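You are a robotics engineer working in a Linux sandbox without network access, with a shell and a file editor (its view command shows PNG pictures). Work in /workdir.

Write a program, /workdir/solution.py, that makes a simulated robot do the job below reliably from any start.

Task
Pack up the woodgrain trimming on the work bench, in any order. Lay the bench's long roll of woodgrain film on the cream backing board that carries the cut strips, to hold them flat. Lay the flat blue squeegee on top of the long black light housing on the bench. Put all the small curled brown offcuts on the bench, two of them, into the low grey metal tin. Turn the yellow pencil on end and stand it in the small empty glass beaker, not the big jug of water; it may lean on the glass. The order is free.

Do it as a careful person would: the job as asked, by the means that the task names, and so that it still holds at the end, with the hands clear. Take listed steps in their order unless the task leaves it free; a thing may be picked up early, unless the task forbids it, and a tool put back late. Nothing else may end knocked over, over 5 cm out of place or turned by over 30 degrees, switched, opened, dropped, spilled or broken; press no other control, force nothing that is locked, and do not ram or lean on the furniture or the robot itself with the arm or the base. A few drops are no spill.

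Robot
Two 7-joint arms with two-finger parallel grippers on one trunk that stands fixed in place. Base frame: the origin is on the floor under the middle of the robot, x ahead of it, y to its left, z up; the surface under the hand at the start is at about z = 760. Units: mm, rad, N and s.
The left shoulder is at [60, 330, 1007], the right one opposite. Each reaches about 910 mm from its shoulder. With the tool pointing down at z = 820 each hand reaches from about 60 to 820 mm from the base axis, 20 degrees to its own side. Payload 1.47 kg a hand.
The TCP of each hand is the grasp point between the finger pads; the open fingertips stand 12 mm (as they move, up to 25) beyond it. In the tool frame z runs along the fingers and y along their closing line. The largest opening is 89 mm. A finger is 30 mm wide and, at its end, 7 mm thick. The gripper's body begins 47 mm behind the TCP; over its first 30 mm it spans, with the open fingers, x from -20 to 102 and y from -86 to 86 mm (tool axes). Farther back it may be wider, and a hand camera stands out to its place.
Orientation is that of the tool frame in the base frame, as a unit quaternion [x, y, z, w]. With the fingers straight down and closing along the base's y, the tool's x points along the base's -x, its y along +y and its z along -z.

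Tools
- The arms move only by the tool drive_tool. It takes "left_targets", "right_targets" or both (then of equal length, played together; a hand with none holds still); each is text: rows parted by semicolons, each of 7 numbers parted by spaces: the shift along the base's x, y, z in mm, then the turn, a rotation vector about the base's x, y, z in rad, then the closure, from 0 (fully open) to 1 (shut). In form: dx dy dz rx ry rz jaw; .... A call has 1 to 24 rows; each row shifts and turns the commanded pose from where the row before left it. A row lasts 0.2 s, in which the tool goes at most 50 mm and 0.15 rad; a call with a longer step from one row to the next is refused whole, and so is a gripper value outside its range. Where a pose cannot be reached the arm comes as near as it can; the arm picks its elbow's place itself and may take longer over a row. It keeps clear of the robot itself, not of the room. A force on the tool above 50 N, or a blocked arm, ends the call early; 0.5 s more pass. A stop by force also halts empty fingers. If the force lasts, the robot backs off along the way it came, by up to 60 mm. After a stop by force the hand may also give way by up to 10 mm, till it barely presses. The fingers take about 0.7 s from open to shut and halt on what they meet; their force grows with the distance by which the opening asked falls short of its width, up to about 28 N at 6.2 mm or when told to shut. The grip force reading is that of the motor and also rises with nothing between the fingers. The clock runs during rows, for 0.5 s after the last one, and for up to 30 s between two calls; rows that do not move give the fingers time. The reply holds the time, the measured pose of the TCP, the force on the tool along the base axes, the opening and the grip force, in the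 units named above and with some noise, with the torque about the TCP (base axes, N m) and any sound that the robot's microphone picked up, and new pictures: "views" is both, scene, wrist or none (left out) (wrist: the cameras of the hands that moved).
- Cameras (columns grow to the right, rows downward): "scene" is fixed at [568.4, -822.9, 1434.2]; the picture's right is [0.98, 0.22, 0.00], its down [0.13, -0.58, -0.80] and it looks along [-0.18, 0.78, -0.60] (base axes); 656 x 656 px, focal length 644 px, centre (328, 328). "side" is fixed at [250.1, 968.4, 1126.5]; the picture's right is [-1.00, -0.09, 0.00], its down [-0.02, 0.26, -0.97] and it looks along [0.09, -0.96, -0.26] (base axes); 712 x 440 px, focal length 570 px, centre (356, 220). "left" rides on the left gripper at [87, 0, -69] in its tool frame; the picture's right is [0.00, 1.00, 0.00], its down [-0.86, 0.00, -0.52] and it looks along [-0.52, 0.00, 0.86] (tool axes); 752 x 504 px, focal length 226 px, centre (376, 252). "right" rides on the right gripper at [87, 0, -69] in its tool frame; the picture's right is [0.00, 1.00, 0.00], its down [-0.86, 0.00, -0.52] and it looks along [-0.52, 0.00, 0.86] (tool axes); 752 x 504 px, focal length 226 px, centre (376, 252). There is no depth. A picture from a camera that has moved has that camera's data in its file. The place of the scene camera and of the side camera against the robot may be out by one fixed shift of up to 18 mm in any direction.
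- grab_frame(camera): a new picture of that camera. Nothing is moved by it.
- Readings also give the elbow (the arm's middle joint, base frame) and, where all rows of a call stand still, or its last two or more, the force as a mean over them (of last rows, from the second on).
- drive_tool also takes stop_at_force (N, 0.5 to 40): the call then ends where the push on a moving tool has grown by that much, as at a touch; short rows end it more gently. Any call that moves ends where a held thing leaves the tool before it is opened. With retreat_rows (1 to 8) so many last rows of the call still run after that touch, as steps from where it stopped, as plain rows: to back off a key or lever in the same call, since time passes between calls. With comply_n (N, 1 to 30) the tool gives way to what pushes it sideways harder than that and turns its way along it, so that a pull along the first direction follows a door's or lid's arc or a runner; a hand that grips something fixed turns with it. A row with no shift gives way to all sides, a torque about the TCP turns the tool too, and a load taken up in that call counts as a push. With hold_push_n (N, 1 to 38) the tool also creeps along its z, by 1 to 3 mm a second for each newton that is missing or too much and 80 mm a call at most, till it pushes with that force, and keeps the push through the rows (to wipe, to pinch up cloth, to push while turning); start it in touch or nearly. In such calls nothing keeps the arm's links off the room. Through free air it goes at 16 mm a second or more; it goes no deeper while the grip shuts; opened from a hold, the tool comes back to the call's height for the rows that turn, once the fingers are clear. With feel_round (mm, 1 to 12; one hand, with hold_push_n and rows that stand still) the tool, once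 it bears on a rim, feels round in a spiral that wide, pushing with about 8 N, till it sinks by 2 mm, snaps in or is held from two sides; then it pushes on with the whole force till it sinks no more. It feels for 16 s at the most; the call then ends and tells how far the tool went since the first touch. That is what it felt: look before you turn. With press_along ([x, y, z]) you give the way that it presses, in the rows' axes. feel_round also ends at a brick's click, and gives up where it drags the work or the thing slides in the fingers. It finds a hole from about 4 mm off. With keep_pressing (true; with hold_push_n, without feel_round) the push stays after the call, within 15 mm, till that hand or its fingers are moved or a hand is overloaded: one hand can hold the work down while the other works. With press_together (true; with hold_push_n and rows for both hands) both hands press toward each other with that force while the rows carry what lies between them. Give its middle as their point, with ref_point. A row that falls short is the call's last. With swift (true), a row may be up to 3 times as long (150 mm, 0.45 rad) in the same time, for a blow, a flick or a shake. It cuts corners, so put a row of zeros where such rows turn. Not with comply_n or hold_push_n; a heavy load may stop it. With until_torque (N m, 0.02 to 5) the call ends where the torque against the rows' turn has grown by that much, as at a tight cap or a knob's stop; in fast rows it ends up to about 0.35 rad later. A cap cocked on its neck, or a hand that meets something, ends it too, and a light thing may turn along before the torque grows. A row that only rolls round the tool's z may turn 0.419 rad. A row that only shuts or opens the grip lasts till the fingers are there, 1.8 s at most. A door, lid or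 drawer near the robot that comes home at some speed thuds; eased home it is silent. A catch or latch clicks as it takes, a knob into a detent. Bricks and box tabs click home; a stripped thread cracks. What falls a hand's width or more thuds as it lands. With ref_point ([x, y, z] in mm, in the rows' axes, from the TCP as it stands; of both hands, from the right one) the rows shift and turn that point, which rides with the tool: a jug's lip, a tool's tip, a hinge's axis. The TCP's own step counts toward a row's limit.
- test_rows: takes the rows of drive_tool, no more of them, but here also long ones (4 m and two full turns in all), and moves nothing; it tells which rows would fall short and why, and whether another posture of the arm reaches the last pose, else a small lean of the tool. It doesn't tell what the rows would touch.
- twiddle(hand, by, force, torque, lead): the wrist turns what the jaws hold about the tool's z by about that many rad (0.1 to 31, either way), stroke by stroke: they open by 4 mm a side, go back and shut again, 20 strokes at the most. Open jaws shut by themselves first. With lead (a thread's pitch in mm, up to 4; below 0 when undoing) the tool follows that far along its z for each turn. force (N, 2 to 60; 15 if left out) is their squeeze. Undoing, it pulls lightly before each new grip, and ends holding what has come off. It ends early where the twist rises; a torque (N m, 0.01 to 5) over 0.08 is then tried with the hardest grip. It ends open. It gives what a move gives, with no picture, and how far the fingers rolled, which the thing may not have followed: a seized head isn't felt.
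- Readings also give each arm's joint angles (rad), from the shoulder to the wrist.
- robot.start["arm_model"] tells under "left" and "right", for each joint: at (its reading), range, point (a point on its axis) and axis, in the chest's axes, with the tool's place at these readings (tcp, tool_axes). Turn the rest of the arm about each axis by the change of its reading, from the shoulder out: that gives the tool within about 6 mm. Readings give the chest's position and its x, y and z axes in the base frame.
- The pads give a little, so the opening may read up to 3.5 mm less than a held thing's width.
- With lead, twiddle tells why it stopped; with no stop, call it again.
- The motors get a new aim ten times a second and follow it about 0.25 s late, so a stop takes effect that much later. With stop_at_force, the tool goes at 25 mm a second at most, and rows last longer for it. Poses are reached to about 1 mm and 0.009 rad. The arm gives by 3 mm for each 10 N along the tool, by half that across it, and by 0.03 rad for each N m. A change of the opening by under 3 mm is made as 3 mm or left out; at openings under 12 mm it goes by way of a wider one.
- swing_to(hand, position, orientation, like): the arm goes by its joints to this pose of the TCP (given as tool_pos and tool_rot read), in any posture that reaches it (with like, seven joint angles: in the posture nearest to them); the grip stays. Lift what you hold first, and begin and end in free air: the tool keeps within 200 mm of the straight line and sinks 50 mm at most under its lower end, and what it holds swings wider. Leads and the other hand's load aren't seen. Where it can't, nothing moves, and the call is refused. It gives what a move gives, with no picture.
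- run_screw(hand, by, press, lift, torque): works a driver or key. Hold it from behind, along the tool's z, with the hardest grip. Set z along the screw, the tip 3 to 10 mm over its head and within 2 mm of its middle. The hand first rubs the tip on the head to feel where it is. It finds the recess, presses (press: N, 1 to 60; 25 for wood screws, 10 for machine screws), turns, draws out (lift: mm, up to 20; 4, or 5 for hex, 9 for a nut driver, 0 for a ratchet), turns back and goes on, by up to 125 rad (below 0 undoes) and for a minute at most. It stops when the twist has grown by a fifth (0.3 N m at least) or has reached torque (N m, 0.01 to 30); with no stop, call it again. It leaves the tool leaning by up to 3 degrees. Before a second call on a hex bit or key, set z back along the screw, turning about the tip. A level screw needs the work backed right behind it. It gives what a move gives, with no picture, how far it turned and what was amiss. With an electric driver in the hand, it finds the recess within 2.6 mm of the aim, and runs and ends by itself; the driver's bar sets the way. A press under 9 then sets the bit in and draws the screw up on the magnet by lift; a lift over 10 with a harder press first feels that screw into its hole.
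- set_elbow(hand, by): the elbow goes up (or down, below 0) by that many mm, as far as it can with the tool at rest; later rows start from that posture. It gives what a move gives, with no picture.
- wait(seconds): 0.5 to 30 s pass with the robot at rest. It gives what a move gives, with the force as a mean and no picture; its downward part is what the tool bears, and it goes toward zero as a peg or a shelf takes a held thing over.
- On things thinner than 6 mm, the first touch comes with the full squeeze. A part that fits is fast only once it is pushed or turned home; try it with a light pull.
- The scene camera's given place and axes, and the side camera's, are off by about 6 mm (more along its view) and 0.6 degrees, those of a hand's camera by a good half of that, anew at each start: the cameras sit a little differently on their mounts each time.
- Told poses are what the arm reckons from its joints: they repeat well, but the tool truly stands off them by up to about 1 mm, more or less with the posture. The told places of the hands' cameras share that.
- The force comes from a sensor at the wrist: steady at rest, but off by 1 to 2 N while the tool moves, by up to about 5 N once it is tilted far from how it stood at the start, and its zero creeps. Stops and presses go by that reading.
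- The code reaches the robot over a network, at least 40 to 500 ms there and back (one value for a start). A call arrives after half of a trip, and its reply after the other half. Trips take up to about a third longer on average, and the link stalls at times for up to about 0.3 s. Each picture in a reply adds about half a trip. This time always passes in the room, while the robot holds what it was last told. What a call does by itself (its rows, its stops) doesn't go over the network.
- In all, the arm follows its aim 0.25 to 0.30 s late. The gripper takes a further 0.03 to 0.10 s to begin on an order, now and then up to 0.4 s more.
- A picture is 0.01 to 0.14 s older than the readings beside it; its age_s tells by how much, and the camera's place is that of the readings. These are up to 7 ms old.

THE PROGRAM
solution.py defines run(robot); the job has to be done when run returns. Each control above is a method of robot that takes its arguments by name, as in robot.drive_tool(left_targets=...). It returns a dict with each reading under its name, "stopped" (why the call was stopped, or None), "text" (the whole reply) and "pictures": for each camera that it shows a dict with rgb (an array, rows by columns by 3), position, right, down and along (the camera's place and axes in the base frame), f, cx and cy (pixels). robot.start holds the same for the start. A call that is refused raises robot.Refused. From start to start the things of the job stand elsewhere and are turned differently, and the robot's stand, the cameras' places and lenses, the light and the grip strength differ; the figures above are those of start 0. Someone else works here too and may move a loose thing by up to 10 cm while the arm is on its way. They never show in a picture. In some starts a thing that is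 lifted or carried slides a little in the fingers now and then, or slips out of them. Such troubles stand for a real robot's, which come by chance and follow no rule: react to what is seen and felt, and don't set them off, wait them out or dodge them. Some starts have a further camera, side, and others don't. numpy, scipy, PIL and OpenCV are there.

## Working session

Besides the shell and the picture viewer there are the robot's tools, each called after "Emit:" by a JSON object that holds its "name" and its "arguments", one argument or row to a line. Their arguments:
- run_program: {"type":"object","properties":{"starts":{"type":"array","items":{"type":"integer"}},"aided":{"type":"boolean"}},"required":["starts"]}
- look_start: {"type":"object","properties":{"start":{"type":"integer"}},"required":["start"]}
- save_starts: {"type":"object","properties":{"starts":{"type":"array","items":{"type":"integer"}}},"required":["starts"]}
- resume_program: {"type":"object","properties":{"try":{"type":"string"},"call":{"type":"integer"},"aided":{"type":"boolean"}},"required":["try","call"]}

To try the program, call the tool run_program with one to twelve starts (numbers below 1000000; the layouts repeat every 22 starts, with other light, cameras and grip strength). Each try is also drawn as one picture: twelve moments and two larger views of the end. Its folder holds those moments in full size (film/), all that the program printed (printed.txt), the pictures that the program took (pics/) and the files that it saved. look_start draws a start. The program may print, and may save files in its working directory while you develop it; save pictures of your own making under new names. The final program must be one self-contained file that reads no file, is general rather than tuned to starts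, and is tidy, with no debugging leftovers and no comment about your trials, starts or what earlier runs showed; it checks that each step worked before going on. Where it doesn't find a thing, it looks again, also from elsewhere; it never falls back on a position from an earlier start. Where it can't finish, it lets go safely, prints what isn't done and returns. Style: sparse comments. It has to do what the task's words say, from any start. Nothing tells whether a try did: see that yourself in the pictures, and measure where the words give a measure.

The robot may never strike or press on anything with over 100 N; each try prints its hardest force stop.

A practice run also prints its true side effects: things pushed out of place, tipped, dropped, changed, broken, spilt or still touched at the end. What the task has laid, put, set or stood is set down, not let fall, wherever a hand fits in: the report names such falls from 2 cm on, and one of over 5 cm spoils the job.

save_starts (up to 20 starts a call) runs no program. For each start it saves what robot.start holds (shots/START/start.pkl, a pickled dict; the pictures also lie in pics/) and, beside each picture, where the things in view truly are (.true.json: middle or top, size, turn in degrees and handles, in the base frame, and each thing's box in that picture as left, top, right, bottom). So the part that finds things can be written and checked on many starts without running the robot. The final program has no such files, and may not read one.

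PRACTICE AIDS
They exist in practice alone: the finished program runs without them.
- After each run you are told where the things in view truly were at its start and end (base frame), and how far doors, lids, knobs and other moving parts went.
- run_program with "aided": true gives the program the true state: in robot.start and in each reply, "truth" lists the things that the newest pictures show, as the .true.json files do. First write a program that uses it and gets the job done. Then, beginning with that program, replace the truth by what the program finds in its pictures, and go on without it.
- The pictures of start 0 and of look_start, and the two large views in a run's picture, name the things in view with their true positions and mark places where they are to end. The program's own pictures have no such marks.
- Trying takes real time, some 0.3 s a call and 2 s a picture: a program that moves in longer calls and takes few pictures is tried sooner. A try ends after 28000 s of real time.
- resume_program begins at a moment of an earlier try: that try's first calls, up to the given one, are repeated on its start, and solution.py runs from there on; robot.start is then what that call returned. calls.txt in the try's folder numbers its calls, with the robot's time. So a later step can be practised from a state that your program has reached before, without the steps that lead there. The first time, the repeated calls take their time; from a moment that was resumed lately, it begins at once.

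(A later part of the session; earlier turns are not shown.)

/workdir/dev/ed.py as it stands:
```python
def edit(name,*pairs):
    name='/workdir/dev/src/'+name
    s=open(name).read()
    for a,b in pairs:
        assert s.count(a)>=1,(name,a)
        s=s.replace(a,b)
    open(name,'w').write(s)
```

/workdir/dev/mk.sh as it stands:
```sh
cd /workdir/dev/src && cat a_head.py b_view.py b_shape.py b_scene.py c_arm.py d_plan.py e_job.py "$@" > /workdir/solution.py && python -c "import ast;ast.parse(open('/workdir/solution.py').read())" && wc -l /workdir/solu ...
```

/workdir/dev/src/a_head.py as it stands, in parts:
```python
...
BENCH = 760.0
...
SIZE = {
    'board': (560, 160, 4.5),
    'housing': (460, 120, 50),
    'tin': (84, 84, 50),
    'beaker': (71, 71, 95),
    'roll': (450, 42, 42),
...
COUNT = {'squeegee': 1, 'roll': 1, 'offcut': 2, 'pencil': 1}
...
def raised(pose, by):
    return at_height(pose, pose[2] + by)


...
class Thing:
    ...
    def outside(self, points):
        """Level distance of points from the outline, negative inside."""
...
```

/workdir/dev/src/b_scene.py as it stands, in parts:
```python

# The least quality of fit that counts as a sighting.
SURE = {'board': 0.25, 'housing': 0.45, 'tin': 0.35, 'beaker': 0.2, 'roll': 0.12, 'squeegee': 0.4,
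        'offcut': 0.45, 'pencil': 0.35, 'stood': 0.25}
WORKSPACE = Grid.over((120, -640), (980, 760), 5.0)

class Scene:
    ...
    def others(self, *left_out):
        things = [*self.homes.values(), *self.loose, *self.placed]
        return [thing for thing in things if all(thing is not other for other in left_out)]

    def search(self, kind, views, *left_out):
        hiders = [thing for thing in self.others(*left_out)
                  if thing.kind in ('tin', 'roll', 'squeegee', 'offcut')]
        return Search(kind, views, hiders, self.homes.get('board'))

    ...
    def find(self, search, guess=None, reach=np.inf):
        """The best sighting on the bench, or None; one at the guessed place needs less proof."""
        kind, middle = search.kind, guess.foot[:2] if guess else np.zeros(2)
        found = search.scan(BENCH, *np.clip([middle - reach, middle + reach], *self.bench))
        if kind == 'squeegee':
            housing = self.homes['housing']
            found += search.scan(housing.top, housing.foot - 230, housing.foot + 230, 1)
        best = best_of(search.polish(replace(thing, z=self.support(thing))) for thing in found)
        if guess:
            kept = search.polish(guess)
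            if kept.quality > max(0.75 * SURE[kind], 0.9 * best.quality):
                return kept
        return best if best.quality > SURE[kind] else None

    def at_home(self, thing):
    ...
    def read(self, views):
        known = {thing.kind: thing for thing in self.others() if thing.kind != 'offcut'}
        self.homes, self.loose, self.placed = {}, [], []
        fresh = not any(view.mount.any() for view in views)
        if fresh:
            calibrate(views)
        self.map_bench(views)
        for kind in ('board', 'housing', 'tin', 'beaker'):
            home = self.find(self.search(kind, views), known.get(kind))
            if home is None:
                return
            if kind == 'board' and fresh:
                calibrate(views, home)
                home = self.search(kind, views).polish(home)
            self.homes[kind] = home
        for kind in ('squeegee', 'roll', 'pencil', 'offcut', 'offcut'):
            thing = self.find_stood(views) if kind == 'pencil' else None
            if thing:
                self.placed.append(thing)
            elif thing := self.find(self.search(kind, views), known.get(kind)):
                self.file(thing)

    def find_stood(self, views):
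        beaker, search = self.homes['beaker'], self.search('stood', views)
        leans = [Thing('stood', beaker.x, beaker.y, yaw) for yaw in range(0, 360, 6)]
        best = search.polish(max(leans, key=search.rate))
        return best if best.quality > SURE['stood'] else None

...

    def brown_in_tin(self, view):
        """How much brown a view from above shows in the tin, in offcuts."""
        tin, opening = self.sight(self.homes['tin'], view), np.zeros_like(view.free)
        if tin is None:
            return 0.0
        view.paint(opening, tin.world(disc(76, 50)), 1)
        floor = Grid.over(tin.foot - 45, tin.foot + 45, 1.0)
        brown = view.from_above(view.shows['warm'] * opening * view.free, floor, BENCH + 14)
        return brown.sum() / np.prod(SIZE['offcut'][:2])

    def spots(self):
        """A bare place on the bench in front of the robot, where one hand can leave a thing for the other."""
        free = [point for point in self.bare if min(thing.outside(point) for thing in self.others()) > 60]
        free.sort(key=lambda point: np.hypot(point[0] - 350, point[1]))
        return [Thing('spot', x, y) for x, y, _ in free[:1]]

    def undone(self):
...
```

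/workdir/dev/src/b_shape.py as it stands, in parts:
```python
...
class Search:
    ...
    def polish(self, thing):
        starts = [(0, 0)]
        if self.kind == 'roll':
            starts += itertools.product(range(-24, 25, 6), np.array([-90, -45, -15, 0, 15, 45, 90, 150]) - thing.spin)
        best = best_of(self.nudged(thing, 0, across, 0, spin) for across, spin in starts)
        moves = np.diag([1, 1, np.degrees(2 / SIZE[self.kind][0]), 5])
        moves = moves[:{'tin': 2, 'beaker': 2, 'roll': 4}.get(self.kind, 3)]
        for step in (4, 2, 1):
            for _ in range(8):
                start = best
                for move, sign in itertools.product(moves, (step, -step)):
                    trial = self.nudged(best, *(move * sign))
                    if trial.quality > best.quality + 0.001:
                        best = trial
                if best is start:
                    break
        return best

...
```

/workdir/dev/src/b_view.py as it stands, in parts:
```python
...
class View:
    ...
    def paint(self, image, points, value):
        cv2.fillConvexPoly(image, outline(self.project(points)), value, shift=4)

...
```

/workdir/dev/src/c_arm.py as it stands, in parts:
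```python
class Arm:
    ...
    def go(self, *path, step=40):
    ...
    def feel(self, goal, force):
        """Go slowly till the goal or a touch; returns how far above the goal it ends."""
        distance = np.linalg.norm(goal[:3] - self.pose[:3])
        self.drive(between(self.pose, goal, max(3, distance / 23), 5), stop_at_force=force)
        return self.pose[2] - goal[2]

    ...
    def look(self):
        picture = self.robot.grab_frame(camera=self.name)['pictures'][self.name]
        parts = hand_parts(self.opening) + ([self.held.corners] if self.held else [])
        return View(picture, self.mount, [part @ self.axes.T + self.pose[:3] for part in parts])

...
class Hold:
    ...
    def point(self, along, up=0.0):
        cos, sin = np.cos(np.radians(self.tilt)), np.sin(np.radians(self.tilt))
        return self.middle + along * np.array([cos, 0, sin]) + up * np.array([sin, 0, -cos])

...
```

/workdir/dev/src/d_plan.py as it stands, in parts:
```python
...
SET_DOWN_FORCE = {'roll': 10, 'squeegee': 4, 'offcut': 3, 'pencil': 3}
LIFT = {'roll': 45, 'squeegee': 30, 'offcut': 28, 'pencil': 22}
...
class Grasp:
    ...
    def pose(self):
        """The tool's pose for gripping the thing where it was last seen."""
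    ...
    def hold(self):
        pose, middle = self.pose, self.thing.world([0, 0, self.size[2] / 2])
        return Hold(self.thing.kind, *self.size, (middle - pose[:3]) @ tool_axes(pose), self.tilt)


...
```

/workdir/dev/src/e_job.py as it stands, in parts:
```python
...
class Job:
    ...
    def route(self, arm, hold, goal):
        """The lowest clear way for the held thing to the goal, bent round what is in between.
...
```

```bash
cd /workdir/dev; cat src/e_job.py; cat hooks.py src/hooks.py 2>/dev/null; cat ed.py
```

```text
# Where the left hand looks from, as x, y and heading; the right hand's places are their mirror images.
STATIONS = ((330, 220, -170), (600, 40, -90), (350, 300, 0))
MORE_STATIONS = ((560, 330, -20), (400, 400, -90), (480, 60, -150))
HOME_SLACK = {'housing': 20, 'tin': 12, 'beaker': 12}


class Job:
    def __init__(self, robot):
        self.robot = robot
        self.arms = [Arm(robot, 'left'), Arm(robot, 'right')]
        self.scene = Scene()
        self.tries = Counter()
        self.doubted = set()

    # Moving about

    def rise(self, arm):
        if arm.pose[2] < TRAVEL_Z - 15:
            straight_up = at_height(arm.pose, 900)
            if arm.pose[2] < 890 and np.isfinite(arm.strain(straight_up)):
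                arm.go(straight_up, step=25)
            arm.go(arm.above(arm.pose))
        if arm.gap < FULL_GAP:
            arm.grip(FULL_GAP)

    def fly(self, arm, pose):
        """Bring the empty hand to a pose high over the bench, with the other arm out of its way."""
        for other in self.arms:
            if other is not arm and (other.pose[1] * other.side < 600 or other.pose[2] < 1060):
                self.rise(other)
                other.swing(np.array([300, 650 * other.side, 1080, 0, 0.0]))
        self.rise(arm)
        arm.swing(arm.unwound(pose))

    # Looking

    def tour(self, stations):
        views = []
        for arm in sorted(self.arms, key=lambda arm: abs(arm.pose[1])):
            for x, y, heading in stations:
                self.fly(arm, np.array([x, 70 + y * arm.side, 1040, heading * arm.side, 0.0]))
                views.append(arm.look())
        return views

    def survey(self):
        scene = self.scene
        views = [] if scene.homes else [arm.look() for arm in self.arms]
        views += self.tour(STATIONS)
        scene.read(views)
        if 'offcut' in scene.missing() and 'tin' in scene.homes:
            tin = scene.homes['tin']
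            arm = self.arms[int(tin.y < 0)]
            heading = arm.outward(tin.foot)
            self.fly(arm, arm.above(np.array([*(tin.foot - 87 * direction(heading)), heading, 0])))
            scene.in_tin = max(scene.in_tin, min(round(scene.brown_in_tin(arm.look())), COUNT['offcut']))
        if scene.missing():
            scene.read(views + self.tour(MORE_STATIONS))

    def track(self, thing, arm, slack):
        """Look at the thing that is to be picked and note its place."""
        seen = self.scene.sight(thing, arm.look())
        if seen is None:
            raise Setback(f'the {thing.kind} is not where it was')
        shift = seen.shift_from(thing)
        vars(thing).update(vars(seen))
        if shift > slack:
            raise (Setback if thing.kind in LONG else Moved)(f'the {thing.kind} has been moved')

    def confirm(self, home, arm):
        """See that the home is still there. A survey made after a doubt counts more than one close view."""
        if home.kind not in self.doubted:
            seen = self.scene.sight(home, arm.look())
            if seen is None or seen.shift_from(home) > HOME_SLACK[home.kind]:
                self.doubted.add(home.kind)
                raise Setback(f'the {home.kind} is not where it was')

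    # Planning

    def obstacles(self, *left_out):
        return self.scene.others(self.scene.homes['board'], *left_out)

    def grasps(self, thing, home):
        """Ways to take the thing that are clear of its neighbours, cheapest first."""
        board, kind, found = self.scene.homes['board'], thing.kind, []
        others = [other for other in self.obstacles(thing) if other.top > thing.z + 1]
        for arm, *picked in itertools.product(self.arms, TURNS[kind], TILTS[kind], GRIP_POINTS[kind], PLAYS[kind]):
            costs, values = zip(*picked)
            grasp, cost = Grasp(arm, thing, *values), sum(costs)
            if clearance(arm.spheres(grasp.pose, grasp.gap), [board]) < 0:
                grasp.floor, cost = board.top + 0.5, cost + 15
            pose = grasp.pose
            hover = raised(pose, HOVER[kind])
            cost += max(arm.strain(pose), arm.strain(hover))
            if not np.isfinite(cost):
                continue
            way = [pose, *between(hover, arm.above(pose), 30, 10)]
            room = clearance(np.vstack([arm.spheres(point, grasp.gap) for point in way]), others)
            ends = drops(arm, grasp.hold, home, self.obstacles(thing, home)) if room > 0 else []
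            if ends:
                cost += 7 * max(8 - room, 0) + abs(arm.pose[1]) / 400
                cost += 30 * max(self.tries[grasp.style] - COUNT[kind], 0)
                cost += min(end.cost + abs(end.pose[3] - pose[3]) / 15 for end in ends)
                found.append((cost, grasp, ends))
        return [entry[1:] for entry in sorted(found, key=lambda entry: entry[0])]

    def choose(self, thing, home):
        """The best grasp whose whole way the arm can go; leaves that arm above the thing."""
        tested = set()
        for grasp, ends in self.grasps(thing, home):
            arm, pose = grasp.arm, grasp.pose
            if grasp.style in tested:
                continue
            tested.add(grasp.style)
            if np.abs(arm.above(pose) - arm.pose).max() > 3:
                self.fly(arm, arm.above(pose))
            there = [raised(pose, HOVER[thing.kind]), pose, raised(pose, 50)]
            if any(arm.reaches(there + [end.hover, end.pose]) for end in ends[:3]):
                return grasp
        return None

    def route(self, arm, hold, goal):
        """The lowest clear way for the held thing to the goal, bent round what is in between.
        It keeps over the bare bench where it can, so that a thing that slips is found again."""
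        others, board, best = self.scene.others(), self.scene.homes['board'], (np.inf, None)
        sideways = direction(bearing(goal - arm.pose) + 90)
        far = np.linalg.norm(goal[:2] - arm.pose[:2]) > 150
        for bend, lift in itertools.product((0, 70, -70, 140, -140) if far else (0,), range(0, 200, 12)):
            if lift + abs(bend) / 6 >= best[0]:
                continue
            first = raised(arm.pose, lift)
            last = at_height(goal, max(goal[2], first[2]))
            path = [first, last]
            if bend:
                path.insert(1, (first + last) / 2 + [*(bend * sideways), 0, 0])
            poses = np.vstack([between(a, b, 20, 10) for a, b in zip(path, path[1:])])
            spheres = np.vstack([arm.spheres(pose, arm.opening, hold.spheres) for pose in poses])
            room = min(clearance(spheres, others), (spheres[:, 2] - spheres[:, 3]).min() - BENCH)
            if room < MARGIN_ON_THE_WAY[hold.kind] or not np.isfinite(max(arm.strain(pose) for pose in path)):
                continue
            cost = lift + abs(bend) / 6 + 100 * np.mean(poses[:, 0] < self.scene.bench[0][0] + 45)
            if hold.kind in ('offcut', 'pencil'):
                cost += 150 * np.mean(board.outside(poses[:, :3]) < 30)
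            if cost < best[0]:
                best = (cost, path[int(lift == 0):])
        return best[1]

    # Picking and placing

    def pick(self, grasp):
        arm, thing, kind = grasp.arm, grasp.thing, grasp.thing.kind
        self.track(thing, arm, 25)
        arm.grip(grasp.gap)
        for height, slack in ((HOVER[kind], 20), (SIZE[kind][2] + 14, 10)):
            arm.go(raised(grasp.pose, height), step=30)
            self.track(thing, arm, slack)
        pose, hold = grasp.pose, grasp.hold
        arm.go(raised(pose, hold.height + 4), step=10)
        arm.rest()
        unloaded = arm.torque
        if arm.feel(pose, 4) > 4:
            raise Setback(f'the fingers met something above the {kind}')
        arm.grip(hold.width - SQUEEZE[kind])
        if not arm.grips(hold):
            arm.grip(grasp.gap)
            raise Setback(f'the fingers did not get hold of the {kind}')
        arm.held, arm.picked_at = hold, arm.pose
        self.scene.loose.remove(thing)
        arm.go(raised(arm.pose, LIFT[kind]), step=8)
        if kind == 'roll':
            arm.rest()
            print('DBG torque', np.round((arm.torque - unloaded) @ arm.axes, 2), arm.force)
            if abs((arm.torque - unloaded) @ arm.axes[:, 1]) > 0.16:
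                raise Setback('the roll is not held at its middle')

    def carry(self, arm, home):
        """Bring the held thing over its home, or the camera over the tin; returns where to let go."""
        ends = drops(arm, arm.held, home, self.obstacles(home))
        for drop in sorted(ends, key=lambda end: end.cost + abs(end.pose[3] - arm.pose[3]) / 15)[:10]:
            goal = drop.hover.copy()
            if home.kind == 'tin':
                goal[:3] -= 70 * direction(goal[3])
            path = self.route(arm, arm.held, goal)
            if path and arm.reaches(path + [at_height(drop.pose, path[-1][2]), drop.pose]):
                arm.go(*path, step=25)
                return drop.pose
        raise Setback(f'there is no way to the {home.kind}')

    def place(self, arm, home):
        hold, pose = arm.held, self.carry(arm, home)
        if home.kind in ('housing', 'tin'):
            self.confirm(home, arm)
        lookout, over = arm.pose, at_height(pose, arm.pose[2])
        arm.go(over, step=20)
        deeper = 0 if home.kind in ROUND else 12
        height = arm.feel(raised(pose, -deeper), SET_DOWN_FORCE[hold.kind]) - deeper
        print('DBG height', hold.kind, round(height, 1))
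        if height > 28 or height < -9 and home.kind in LONG:
            raise Setback(f'the {hold.kind} does not come to rest at the {home.kind}')
        if home.kind == 'beaker':
            self.confirm(home, arm)
        laid = Thing(hold.kind, *(pose[:3] + tool_axes(pose) @ hold.foot)[:2], pose[3])
        self.release(arm, hold)
        if home.kind == 'tin':
            arm.go(over, lookout, step=25)
        self.check(laid, home, arm.look())

    def release(self, arm, hold):
        kind, arm.held, arm.slipped = hold.kind, None, None
        for play in (5, 9, 13) if kind == 'roll' else ():
            arm.grip(hold.width + play)
        arm.grip(hold.width + LET_GO[kind])
        arm.rest()
        away = arm.pose.copy()
        if kind == 'pencil' and away[4] < 0:
            away[:3] -= 60 * arm.axes[:, 2]
            arm.go(away, step=15)
        arm.go(raised(away, HOVER[kind]), step=15)

    def check(self, laid, home, view):
        """See that the thing just let go has stayed, and note it in the scene."""
        scene = self.scene
        if home.kind == 'tin':
            brown = scene.brown_in_tin(view)
            print('DBG brown', round(brown, 2))
            stayed = brown > 0.35
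            scene.in_tin += int(stayed)
        elif home.kind == 'beaker':
            stayed = scene.find_stood([view])
            print('DBG stood', stayed and round(stayed.quality, 2))
            scene.placed += [stayed] if stayed else []
        else:
            scene.set_down.add(laid.kind)
            laid.z = scene.support(laid)
            stayed = scene.sight(laid, view)
            if stayed:
                scene.file(stayed)
        if not stayed:
            raise Setback(f'the {laid.kind} is not seen where it was let go')

    def withdraw(self, arm):
        """Put back what the hand holds and take the hand up. A slipped offcut may sit between the fingers."""
        hold = arm.held or arm.slipped
        if arm.held or hold and hold.kind == 'offcut':
            goal, arm.picked_at = arm.picked_at, None
            path = None if goal is None else self.route(arm, hold, raised(goal, LIFT[hold.kind]))
            if path:
                arm.go(*path, step=25)
            else:
                spheres = arm.spheres(arm.pose, arm.opening, hold.spheres)
                goal = raised(arm.pose, BENCH - (spheres[:, 2] - spheres[:, 3]).min())
            arm.feel(goal, SET_DOWN_FORCE[hold.kind])
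            self.release(arm, hold)
        self.rise(arm)

    def step(self):
        """Put one loose thing away, or else where the other hand can take it; false if there is none to move."""
        scene = self.scene
        things = [thing for kind in HOME for thing in scene.loose
                  if thing.kind == kind and self.tries[kind] < COUNT[kind] + 6]
        moves = [(thing, scene.homes[HOME[thing.kind]]) for thing in things]
        moves += [(thing, spot) for thing in things for spot in scene.spots()
                  if thing.kind != 'roll' and not scene.at_home(thing) and np.hypot(*(thing.foot - spot.foot)[:2]) > 120]
        for thing, home in moves:
            grasp = self.choose(thing, home)
            if grasp:
                self.tries.update([thing.kind, grasp.style])
                self.pick(grasp)
                self.place(grasp.arm, home)
                return True
        return False

    def work(self):
        """Go on till a survey leaves nothing that can be done."""
        need_survey = True
        for _ in range(40):
            try:
                for arm in self.arms:
                    self.withdraw(arm)
                if need_survey:
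                    self.survey()
                moved = self.step()
                if need_survey and not moved:
                    return
                need_survey = not moved
            except (Setback, self.robot.Refused) as reason:
                print(f'Trying again: {reason}.')
                need_survey = not isinstance(reason, Moved)

    def finish(self):
        for arm in self.arms:
            for _ in range(3):
                try:
                    self.withdraw(arm)
                    break
                except (Setback, self.robot.Refused) as reason:
                    print(f'While clearing the {arm.name} hand: {reason}.')
        undone = self.scene.undone()
        for kind in undone:
            print(f'Not done: the {kind} is not seen set down at the {HOME[kind]}.')
        if not undone:
            print('Done: the roll, the squeegee, both offcuts and the pencil are put away.')


def run(robot):
    job = Job(robot)
    job.work()
    job.finish()

import pickle as _pk, time as _tm
NAMES={'roll of teak film':'roll','waxed backing board':'board','felt-edged squeegee':'squeegee','bare light housing':'housing','curled offcut':'offcut','scrap tin':'tin','pencil':'pencil','lab beaker':'beaker'}
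TRUTH={}
def to_thing(t):
    k=NAMES[t['name']]; x,y,_=t['centre']; yaw=t['yaw']
    if k=='offcut': yaw+=90
    if k=='roll':
        x+=5*np.sin(np.radians(yaw)); y-=5*np.cos(np.radians(yaw))
    return Thing(k,x,y,yaw,BENCH if t['foot_top_z'][0]<763 else t['foot_top_z'][0])
def truth_things():
    out=[]
    for key,t in TRUTH.items():
        th=to_thing(t); th.key=key; out.append(th)
    return out
class Spy:
    def __init__(s,r):
        s.r=r; s.start=r.start; s.Refused=r.Refused; s.last=r.start; s.pics=[]; s.n=0; s.t=0; s.f=open('trace.txt','w')
        s.absorb(r.start,'start',{})
    def absorb(s,r,name,kw):
        if 'time_s' in r: s.last=r; s.t=r['time_s']
        T=[t for t in (r.get('truth') or []) if t['name'] in NAMES]
        offs=[t for t in T if t['name']=='curled offcut']
        new={t['name']:t for t in T if t['name']!='curled offcut'}
        if len(offs)==2:
            if 'o0' in TRUTH and 'o1' in TRUTH:
                d=lambda a,b:np.linalg.norm(np.subtract(a['centre'],b['centre']))
                if min(d(offs[0],TRUTH['o1']),d(offs[1],TRUTH['o0']))<min(d(offs[0],TRUTH['o0']),d(offs[1],TRUTH['o1'])): offs=offs[::-1]
            new['o0'],new['o1']=offs
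        elif len(offs)==1:
            ks=[k for k in('o0','o1') if k in TRUTH]
            k=min(ks,key=lambda k:np.linalg.norm(np.subtract(TRUTH[k]['centre'],offs[0]['centre']))) if ks else 'o0'
            if ks and np.linalg.norm(np.subtract(TRUTH[k]['centre'],offs[0]['centre']))>2 and len(ks)==2:
                hp=[np.array(s.last[h+'_tool_pos']) for h in('left','right')]
                k=getattr(s,'moving',k)
            new[k]=offs[0]
        ch=''
        for k,t in new.items():
            o=TRUTH.get(k)
            if o is not None and (np.linalg.norm(np.subtract(o['centre'],t['centre']))>1.5 or abs(wrap(o['yaw']-t['yaw']))>1.5 or abs(o['tilt']-t['tilt'])>1.5):
                ch+=f" | {NAMES[t['name']]} {t['centre']} y{t['yaw']} t{t['tilt']}"
                if k in('o0','o1'): s.moving=k
                for hh in('left','right'):
                    rel=(np.array(t['centre'])-s.last[hh+'_tool_pos'])@Rotation.from_quat(s.last[hh+'_tool_rot']).as_matrix()
                    if np.linalg.norm(rel)<100: ch+=f' rel{np.round(rel).astype(int).tolist()}'
            TRUTH[k]=t
        h='left' if 'left_targets' in kw else 'right' if 'right_targets' in kw else kw.get('camera',kw.get('hand',''))
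        line=f'{s.n} {s.t:.1f} {name} {h}'
        if name in('drive_tool','swing_to'):
            R=Rotation.from_quat(r[h+'_tool_rot']).as_matrix()
            line+=f" {r[h+'_tool_pos']} h{np.degrees(np.arctan2(R[0,1],-R[1,1])):.0f} t{np.degrees(np.arctan2(R[2,0],-R[2,2])):.0f} o{r[h+'_opening']} F{r[h+'_ft_force']} T{r[h+'_ft_torque']} q{np.round(r[h+'_joint angles'],1).tolist()}"
            if r['stopped']: line+=' STOP '+r['stopped'][:150]
            extra=[k for k in r if 'sound' in k or 'micro' in k or 'heard' in k]
            for k in extra: line+=f' {k}: {r[k]}'
        if name=='test_rows': line+=' '+r['text'][:200]
        if name=='grab_frame': line+=f' pic{len(s.pics)}'
        print(line+ch,file=s.f,flush=True)
        for c,p in (r.get('pictures') or {}).items():
            if c in('left','right'):
                q=dict(p); q['rgb']=cv2.imencode('.png',p['rgb'],[cv2.IMWRITE_PNG_COMPRESSION,1])[1]
                s.pics.append(dict(cam=c,pic=q,call=s.n,t=s.t,truth=r.get('truth'),known=dict(TRUTH),pos=s.last[c+'_tool_pos'],rot=s.last[c+'_tool_rot'],opening=s.last[c+'_opening']))
    def __getattr__(s,name):
        def f(**kw):
            s.n+=1
            try: r=getattr(s.r,name)(**kw)
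            except s.Refused as e:
                print(f'{s.n} REFUSED {name} {str(e)[:200]}',file=s.f,flush=True); raise
            s.absorb(r,name,kw); return r
        return f
_read=Scene.read
def _r(s,views):
    _read(s,views); print('DBG read',' '.join(f"{t.kind[:2].upper() if t in s.placed else t.kind[:2]}({t.x:.0f},{t.y:.0f},{t.yaw:.0f} q{t.quality*100:.0f})" for t in s.others()))
Scene.read=_r
_sight=Scene.sight
def _s(s,thing,view):
    t=_sight(s,thing,view); print('DBG sight',thing.kind,t and f'({t.x:.0f},{t.y:.0f},{t.yaw:.0f} q{t.quality*100:.0f}) shift {t.shift_from(thing):.1f}'); return t
Scene.sight=_s
_run=run
_print=print
def run(robot):
    spy=Spy(robot)
    def p(*a,**k):
        if 'file' in k: return _print(*a,**k)
        if not str(a[0]).startswith('DBG'): _print(*a)
        _print('#',*a,file=spy.f,flush=True)
    globals()['print']=p
    try: _run(spy)
    finally: _pk.dump(spy.pics,open('pics.pkl','wb'))
def edit(name,*pairs):
    name='/workdir/dev/src/'+name
    s=open(name).read()
    for a,b in pairs:
        assert s.count(a)>=1,(name,a)
        s=s.replace(a,b)
    open(name,'w').write(s)
```

```bash
cd /workdir/dev; cp -r src src_v3; cat > /tmp/e1.py <<'EOF'
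import sys; sys.path.insert(0,'/workdir/dev')
from ed import edit
edit('b_shape.py',("for step in (4, 2, 1):","for step in (8, 4, 2, 1):"))
edit('b_scene.py',
("""# The least quality of fit that counts as a sighting.
SURE = {'board': 0.25, 'housing': 0.45, 'tin': 0.35, 'beaker': 0.2, 'roll': 0.12, 'squeegee': 0.4,
        'offcut': 0.45, 'pencil': 0.35, 'stood': 0.25}
""","""# The least quality of fit that counts as a sighting: anywhere, and where the thing is expected.
SURE = {'board': 0.25, 'housing': 0.45, 'tin': 0.35, 'beaker': 0.22,
        'roll': 0.15, 'squeegee': 0.4, 'offcut': 0.52, 'pencil': 0.35}
LIKELY = {'board': 0.2, 'housing': 0.35, 'tin': 0.3, 'beaker': 0.17,
          'roll': 0.08, 'squeegee': 0.3, 'offcut': 0.35, 'pencil': 0.3, 'stood': 0.25}
"""),
("""        if guess:
            kept = search.polish(guess)
            if kept.quality > max(0.75 * SURE[kind], 0.9 * best.quality):
                return kept
        return best if best.quality > SURE[kind] else None
""","""        sure = best.quality > SURE[kind]
        if guess:
            kept = search.polish(guess)
            if kept.quality > max(LIKELY[kind], 0.9 * best.quality * sure):
                return kept
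        return best if sure else None
"""),
("for kind in ('squeegee', 'roll', 'pencil', 'offcut', 'offcut'):","for kind in ['squeegee', 'roll', 'pencil'] + ['offcut'] * (COUNT['offcut'] - self.in_tin):"),
("best.quality > SURE['stood']","best.quality > LIKELY['stood']"),
("""    def brown_in_tin(self, view):
        \"\"\"How much brown a view from above shows in the tin, in offcuts.\"\"\"
""","""    def count_in_tin(self, view):
        \"\"\"How many offcuts a view from above shows in the tin, by their brown area.\"\"\"
"""),
("            return 0.0\n        view.paint(opening","            return 0\n        view.paint(opening"),
("""        return brown.sum() / np.prod(SIZE['offcut'][:2])
""","""        share = brown.sum() / np.prod(SIZE['offcut'][:2])
        print('DBG brown', round(share, 2))
        return int(share > 0.35) + int(share > 1.2)
"""))
edit('e_job.py',
("""            scene.in_tin = max(scene.in_tin, min(round(scene.brown_in_tin(arm.look())), COUNT['offcut']))
""","""            unseen = COUNT['offcut'] - sum(thing.kind == 'offcut' for thing in scene.loose)
            scene.in_tin = max(scene.in_tin, min(scene.count_in_tin(arm.look()), unseen))
"""),
("""            brown = scene.brown_in_tin(view)
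            print('DBG brown', round(brown, 2))
            stayed = brown > 0.35
""","""            stayed = scene.count_in_tin(view) > scene.in_tin
"""),
("""        if arm.held or hold and hold.kind == 'offcut':
            goal, arm.picked_at = arm.picked_at, None
            path = None if goal is None else self.route(arm, hold, raised(goal, LIFT[hold.kind]))
            if path:
                arm.go(*path, step=25)
            else:
                spheres = arm.spheres(arm.pose, arm.opening, hold.spheres)
                goal = raised(arm.pose, BENCH - (spheres[:, 2] - spheres[:, 3]).min())
            arm.feel(goal, SET_DOWN_FORCE[hold.kind])
""","""        if arm.held or hold and hold.kind == 'offcut':
            origin, arm.picked_at = arm.picked_at, None
            spheres = arm.spheres(arm.pose, arm.opening, hold.spheres)
            goal = raised(arm.pose, BENCH - (spheres[:, 2] - spheres[:, 3]).min())
            if origin is not None and (arm.held or not self.scene.has_room(arm.pose[:3])):
                if path := self.route(arm, hold, raised(origin, LIFT[hold.kind])):
                    arm.go(*path, step=25)
                    goal = origin
            arm.feel(goal, SET_DOWN_FORCE[hold.kind])
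"""))
edit('b_scene.py',
("""    def spots(self):
        \"\"\"A bare place on the bench in front of the robot, where one hand can leave a thing for the other.\"\"\"
        free = [point for point in self.bare if min(thing.outside(point) for thing in self.others()) > 60]
        free.sort(key=lambda point: np.hypot(point[0] - 350, point[1]))
        return [Thing('spot', x, y) for x, y, _ in free[:1]]
""","""    def has_room(self, point):
        \"\"\"Whether a hand can come down on bare bench there.\"\"\"
        near = np.linalg.norm(self.bare[:, :2] - point[:2], axis=1).min(initial=np.inf) < 22
        return near and min(thing.outside(point) for thing in self.others()) > 60

    def spots(self):
        \"\"\"A bare place on the bench in front of the robot, where one hand can leave a thing for the other.\"\"\"
        free = sorted(filter(self.has_room, self.bare), key=lambda point: np.hypot(point[0] - 350, point[1]))
        return [Thing('spot', x, y) for x, y, _ in free[:1]]
"""))
EOF
python /tmp/e1.py && sh mk.sh hooks.py && cat t6.py | head -50; ls /workdir/runs | tail -30
```

```text
1281 /workdir/solution.py
from lab import *
S=build('a_head.py','b_view.py','b_shape.py','b_scene.py')
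def surveys(P):
    out=[];i=0
    while i<len(P)-5:
        if all(abs(p['pos'][2]-1040)<3 for p in P[i:i+6]): out.append(list(range(i,i+6))); i+=6
        else: i+=1
    return out
runs=sys.argv[1:] or RUNS
for r in runs:
    P=pics(r); mounts={'left':np.zeros(6),'right':np.zeros(6)}; sc=S.Scene(); sc.set_down={'roll','squeegee'}
    for n,idx in enumerate(surveys(P)):
        if r=='10_15' and n>1: break
        V=[mk(S,P[i],mounts) for i in ([0,1] if n==0 else [])+idx]
        t0=time.time(); sc.read(V); K=known(S,P[idx[-1]]); line=f'{r} #{idx[0]} {time.time()-t0:.0f}s'
        for f in sc.others():
            if f.kind=='stood': line+=f' |STOOD q{f.quality:.2f}'; continue
            t=min([t for t in K.values() if t.kind==f.kind],key=lambda t:t.shift_from(f))
            if n==0 or f.kind in S.HOME or f.shift_from(t)>5: line+=f" |{f.kind[:2].upper() if f in sc.placed else f.kind[:2]} {err(S,f,t)} q{f.quality*100:.0f}"
        if n: line+=' homes '+' '.join(f'{h.quality*100:.0f}' for h in sc.homes.values())
        print(line,flush=True)
007_start2
007_start3
007_start5
007_start8
008_start17
008_start2
009_start0
009_start1
009_start10
009_start11
009_start12
009_start14
009_start4
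009_start6
009_start7
009_start9
010_start14
010_start15
010_start16
010_start18
010_start20
010_start21
010_start3
011_start22
011_start37
012_start23
012_start24
012_start25
012_start59
013_start24
```

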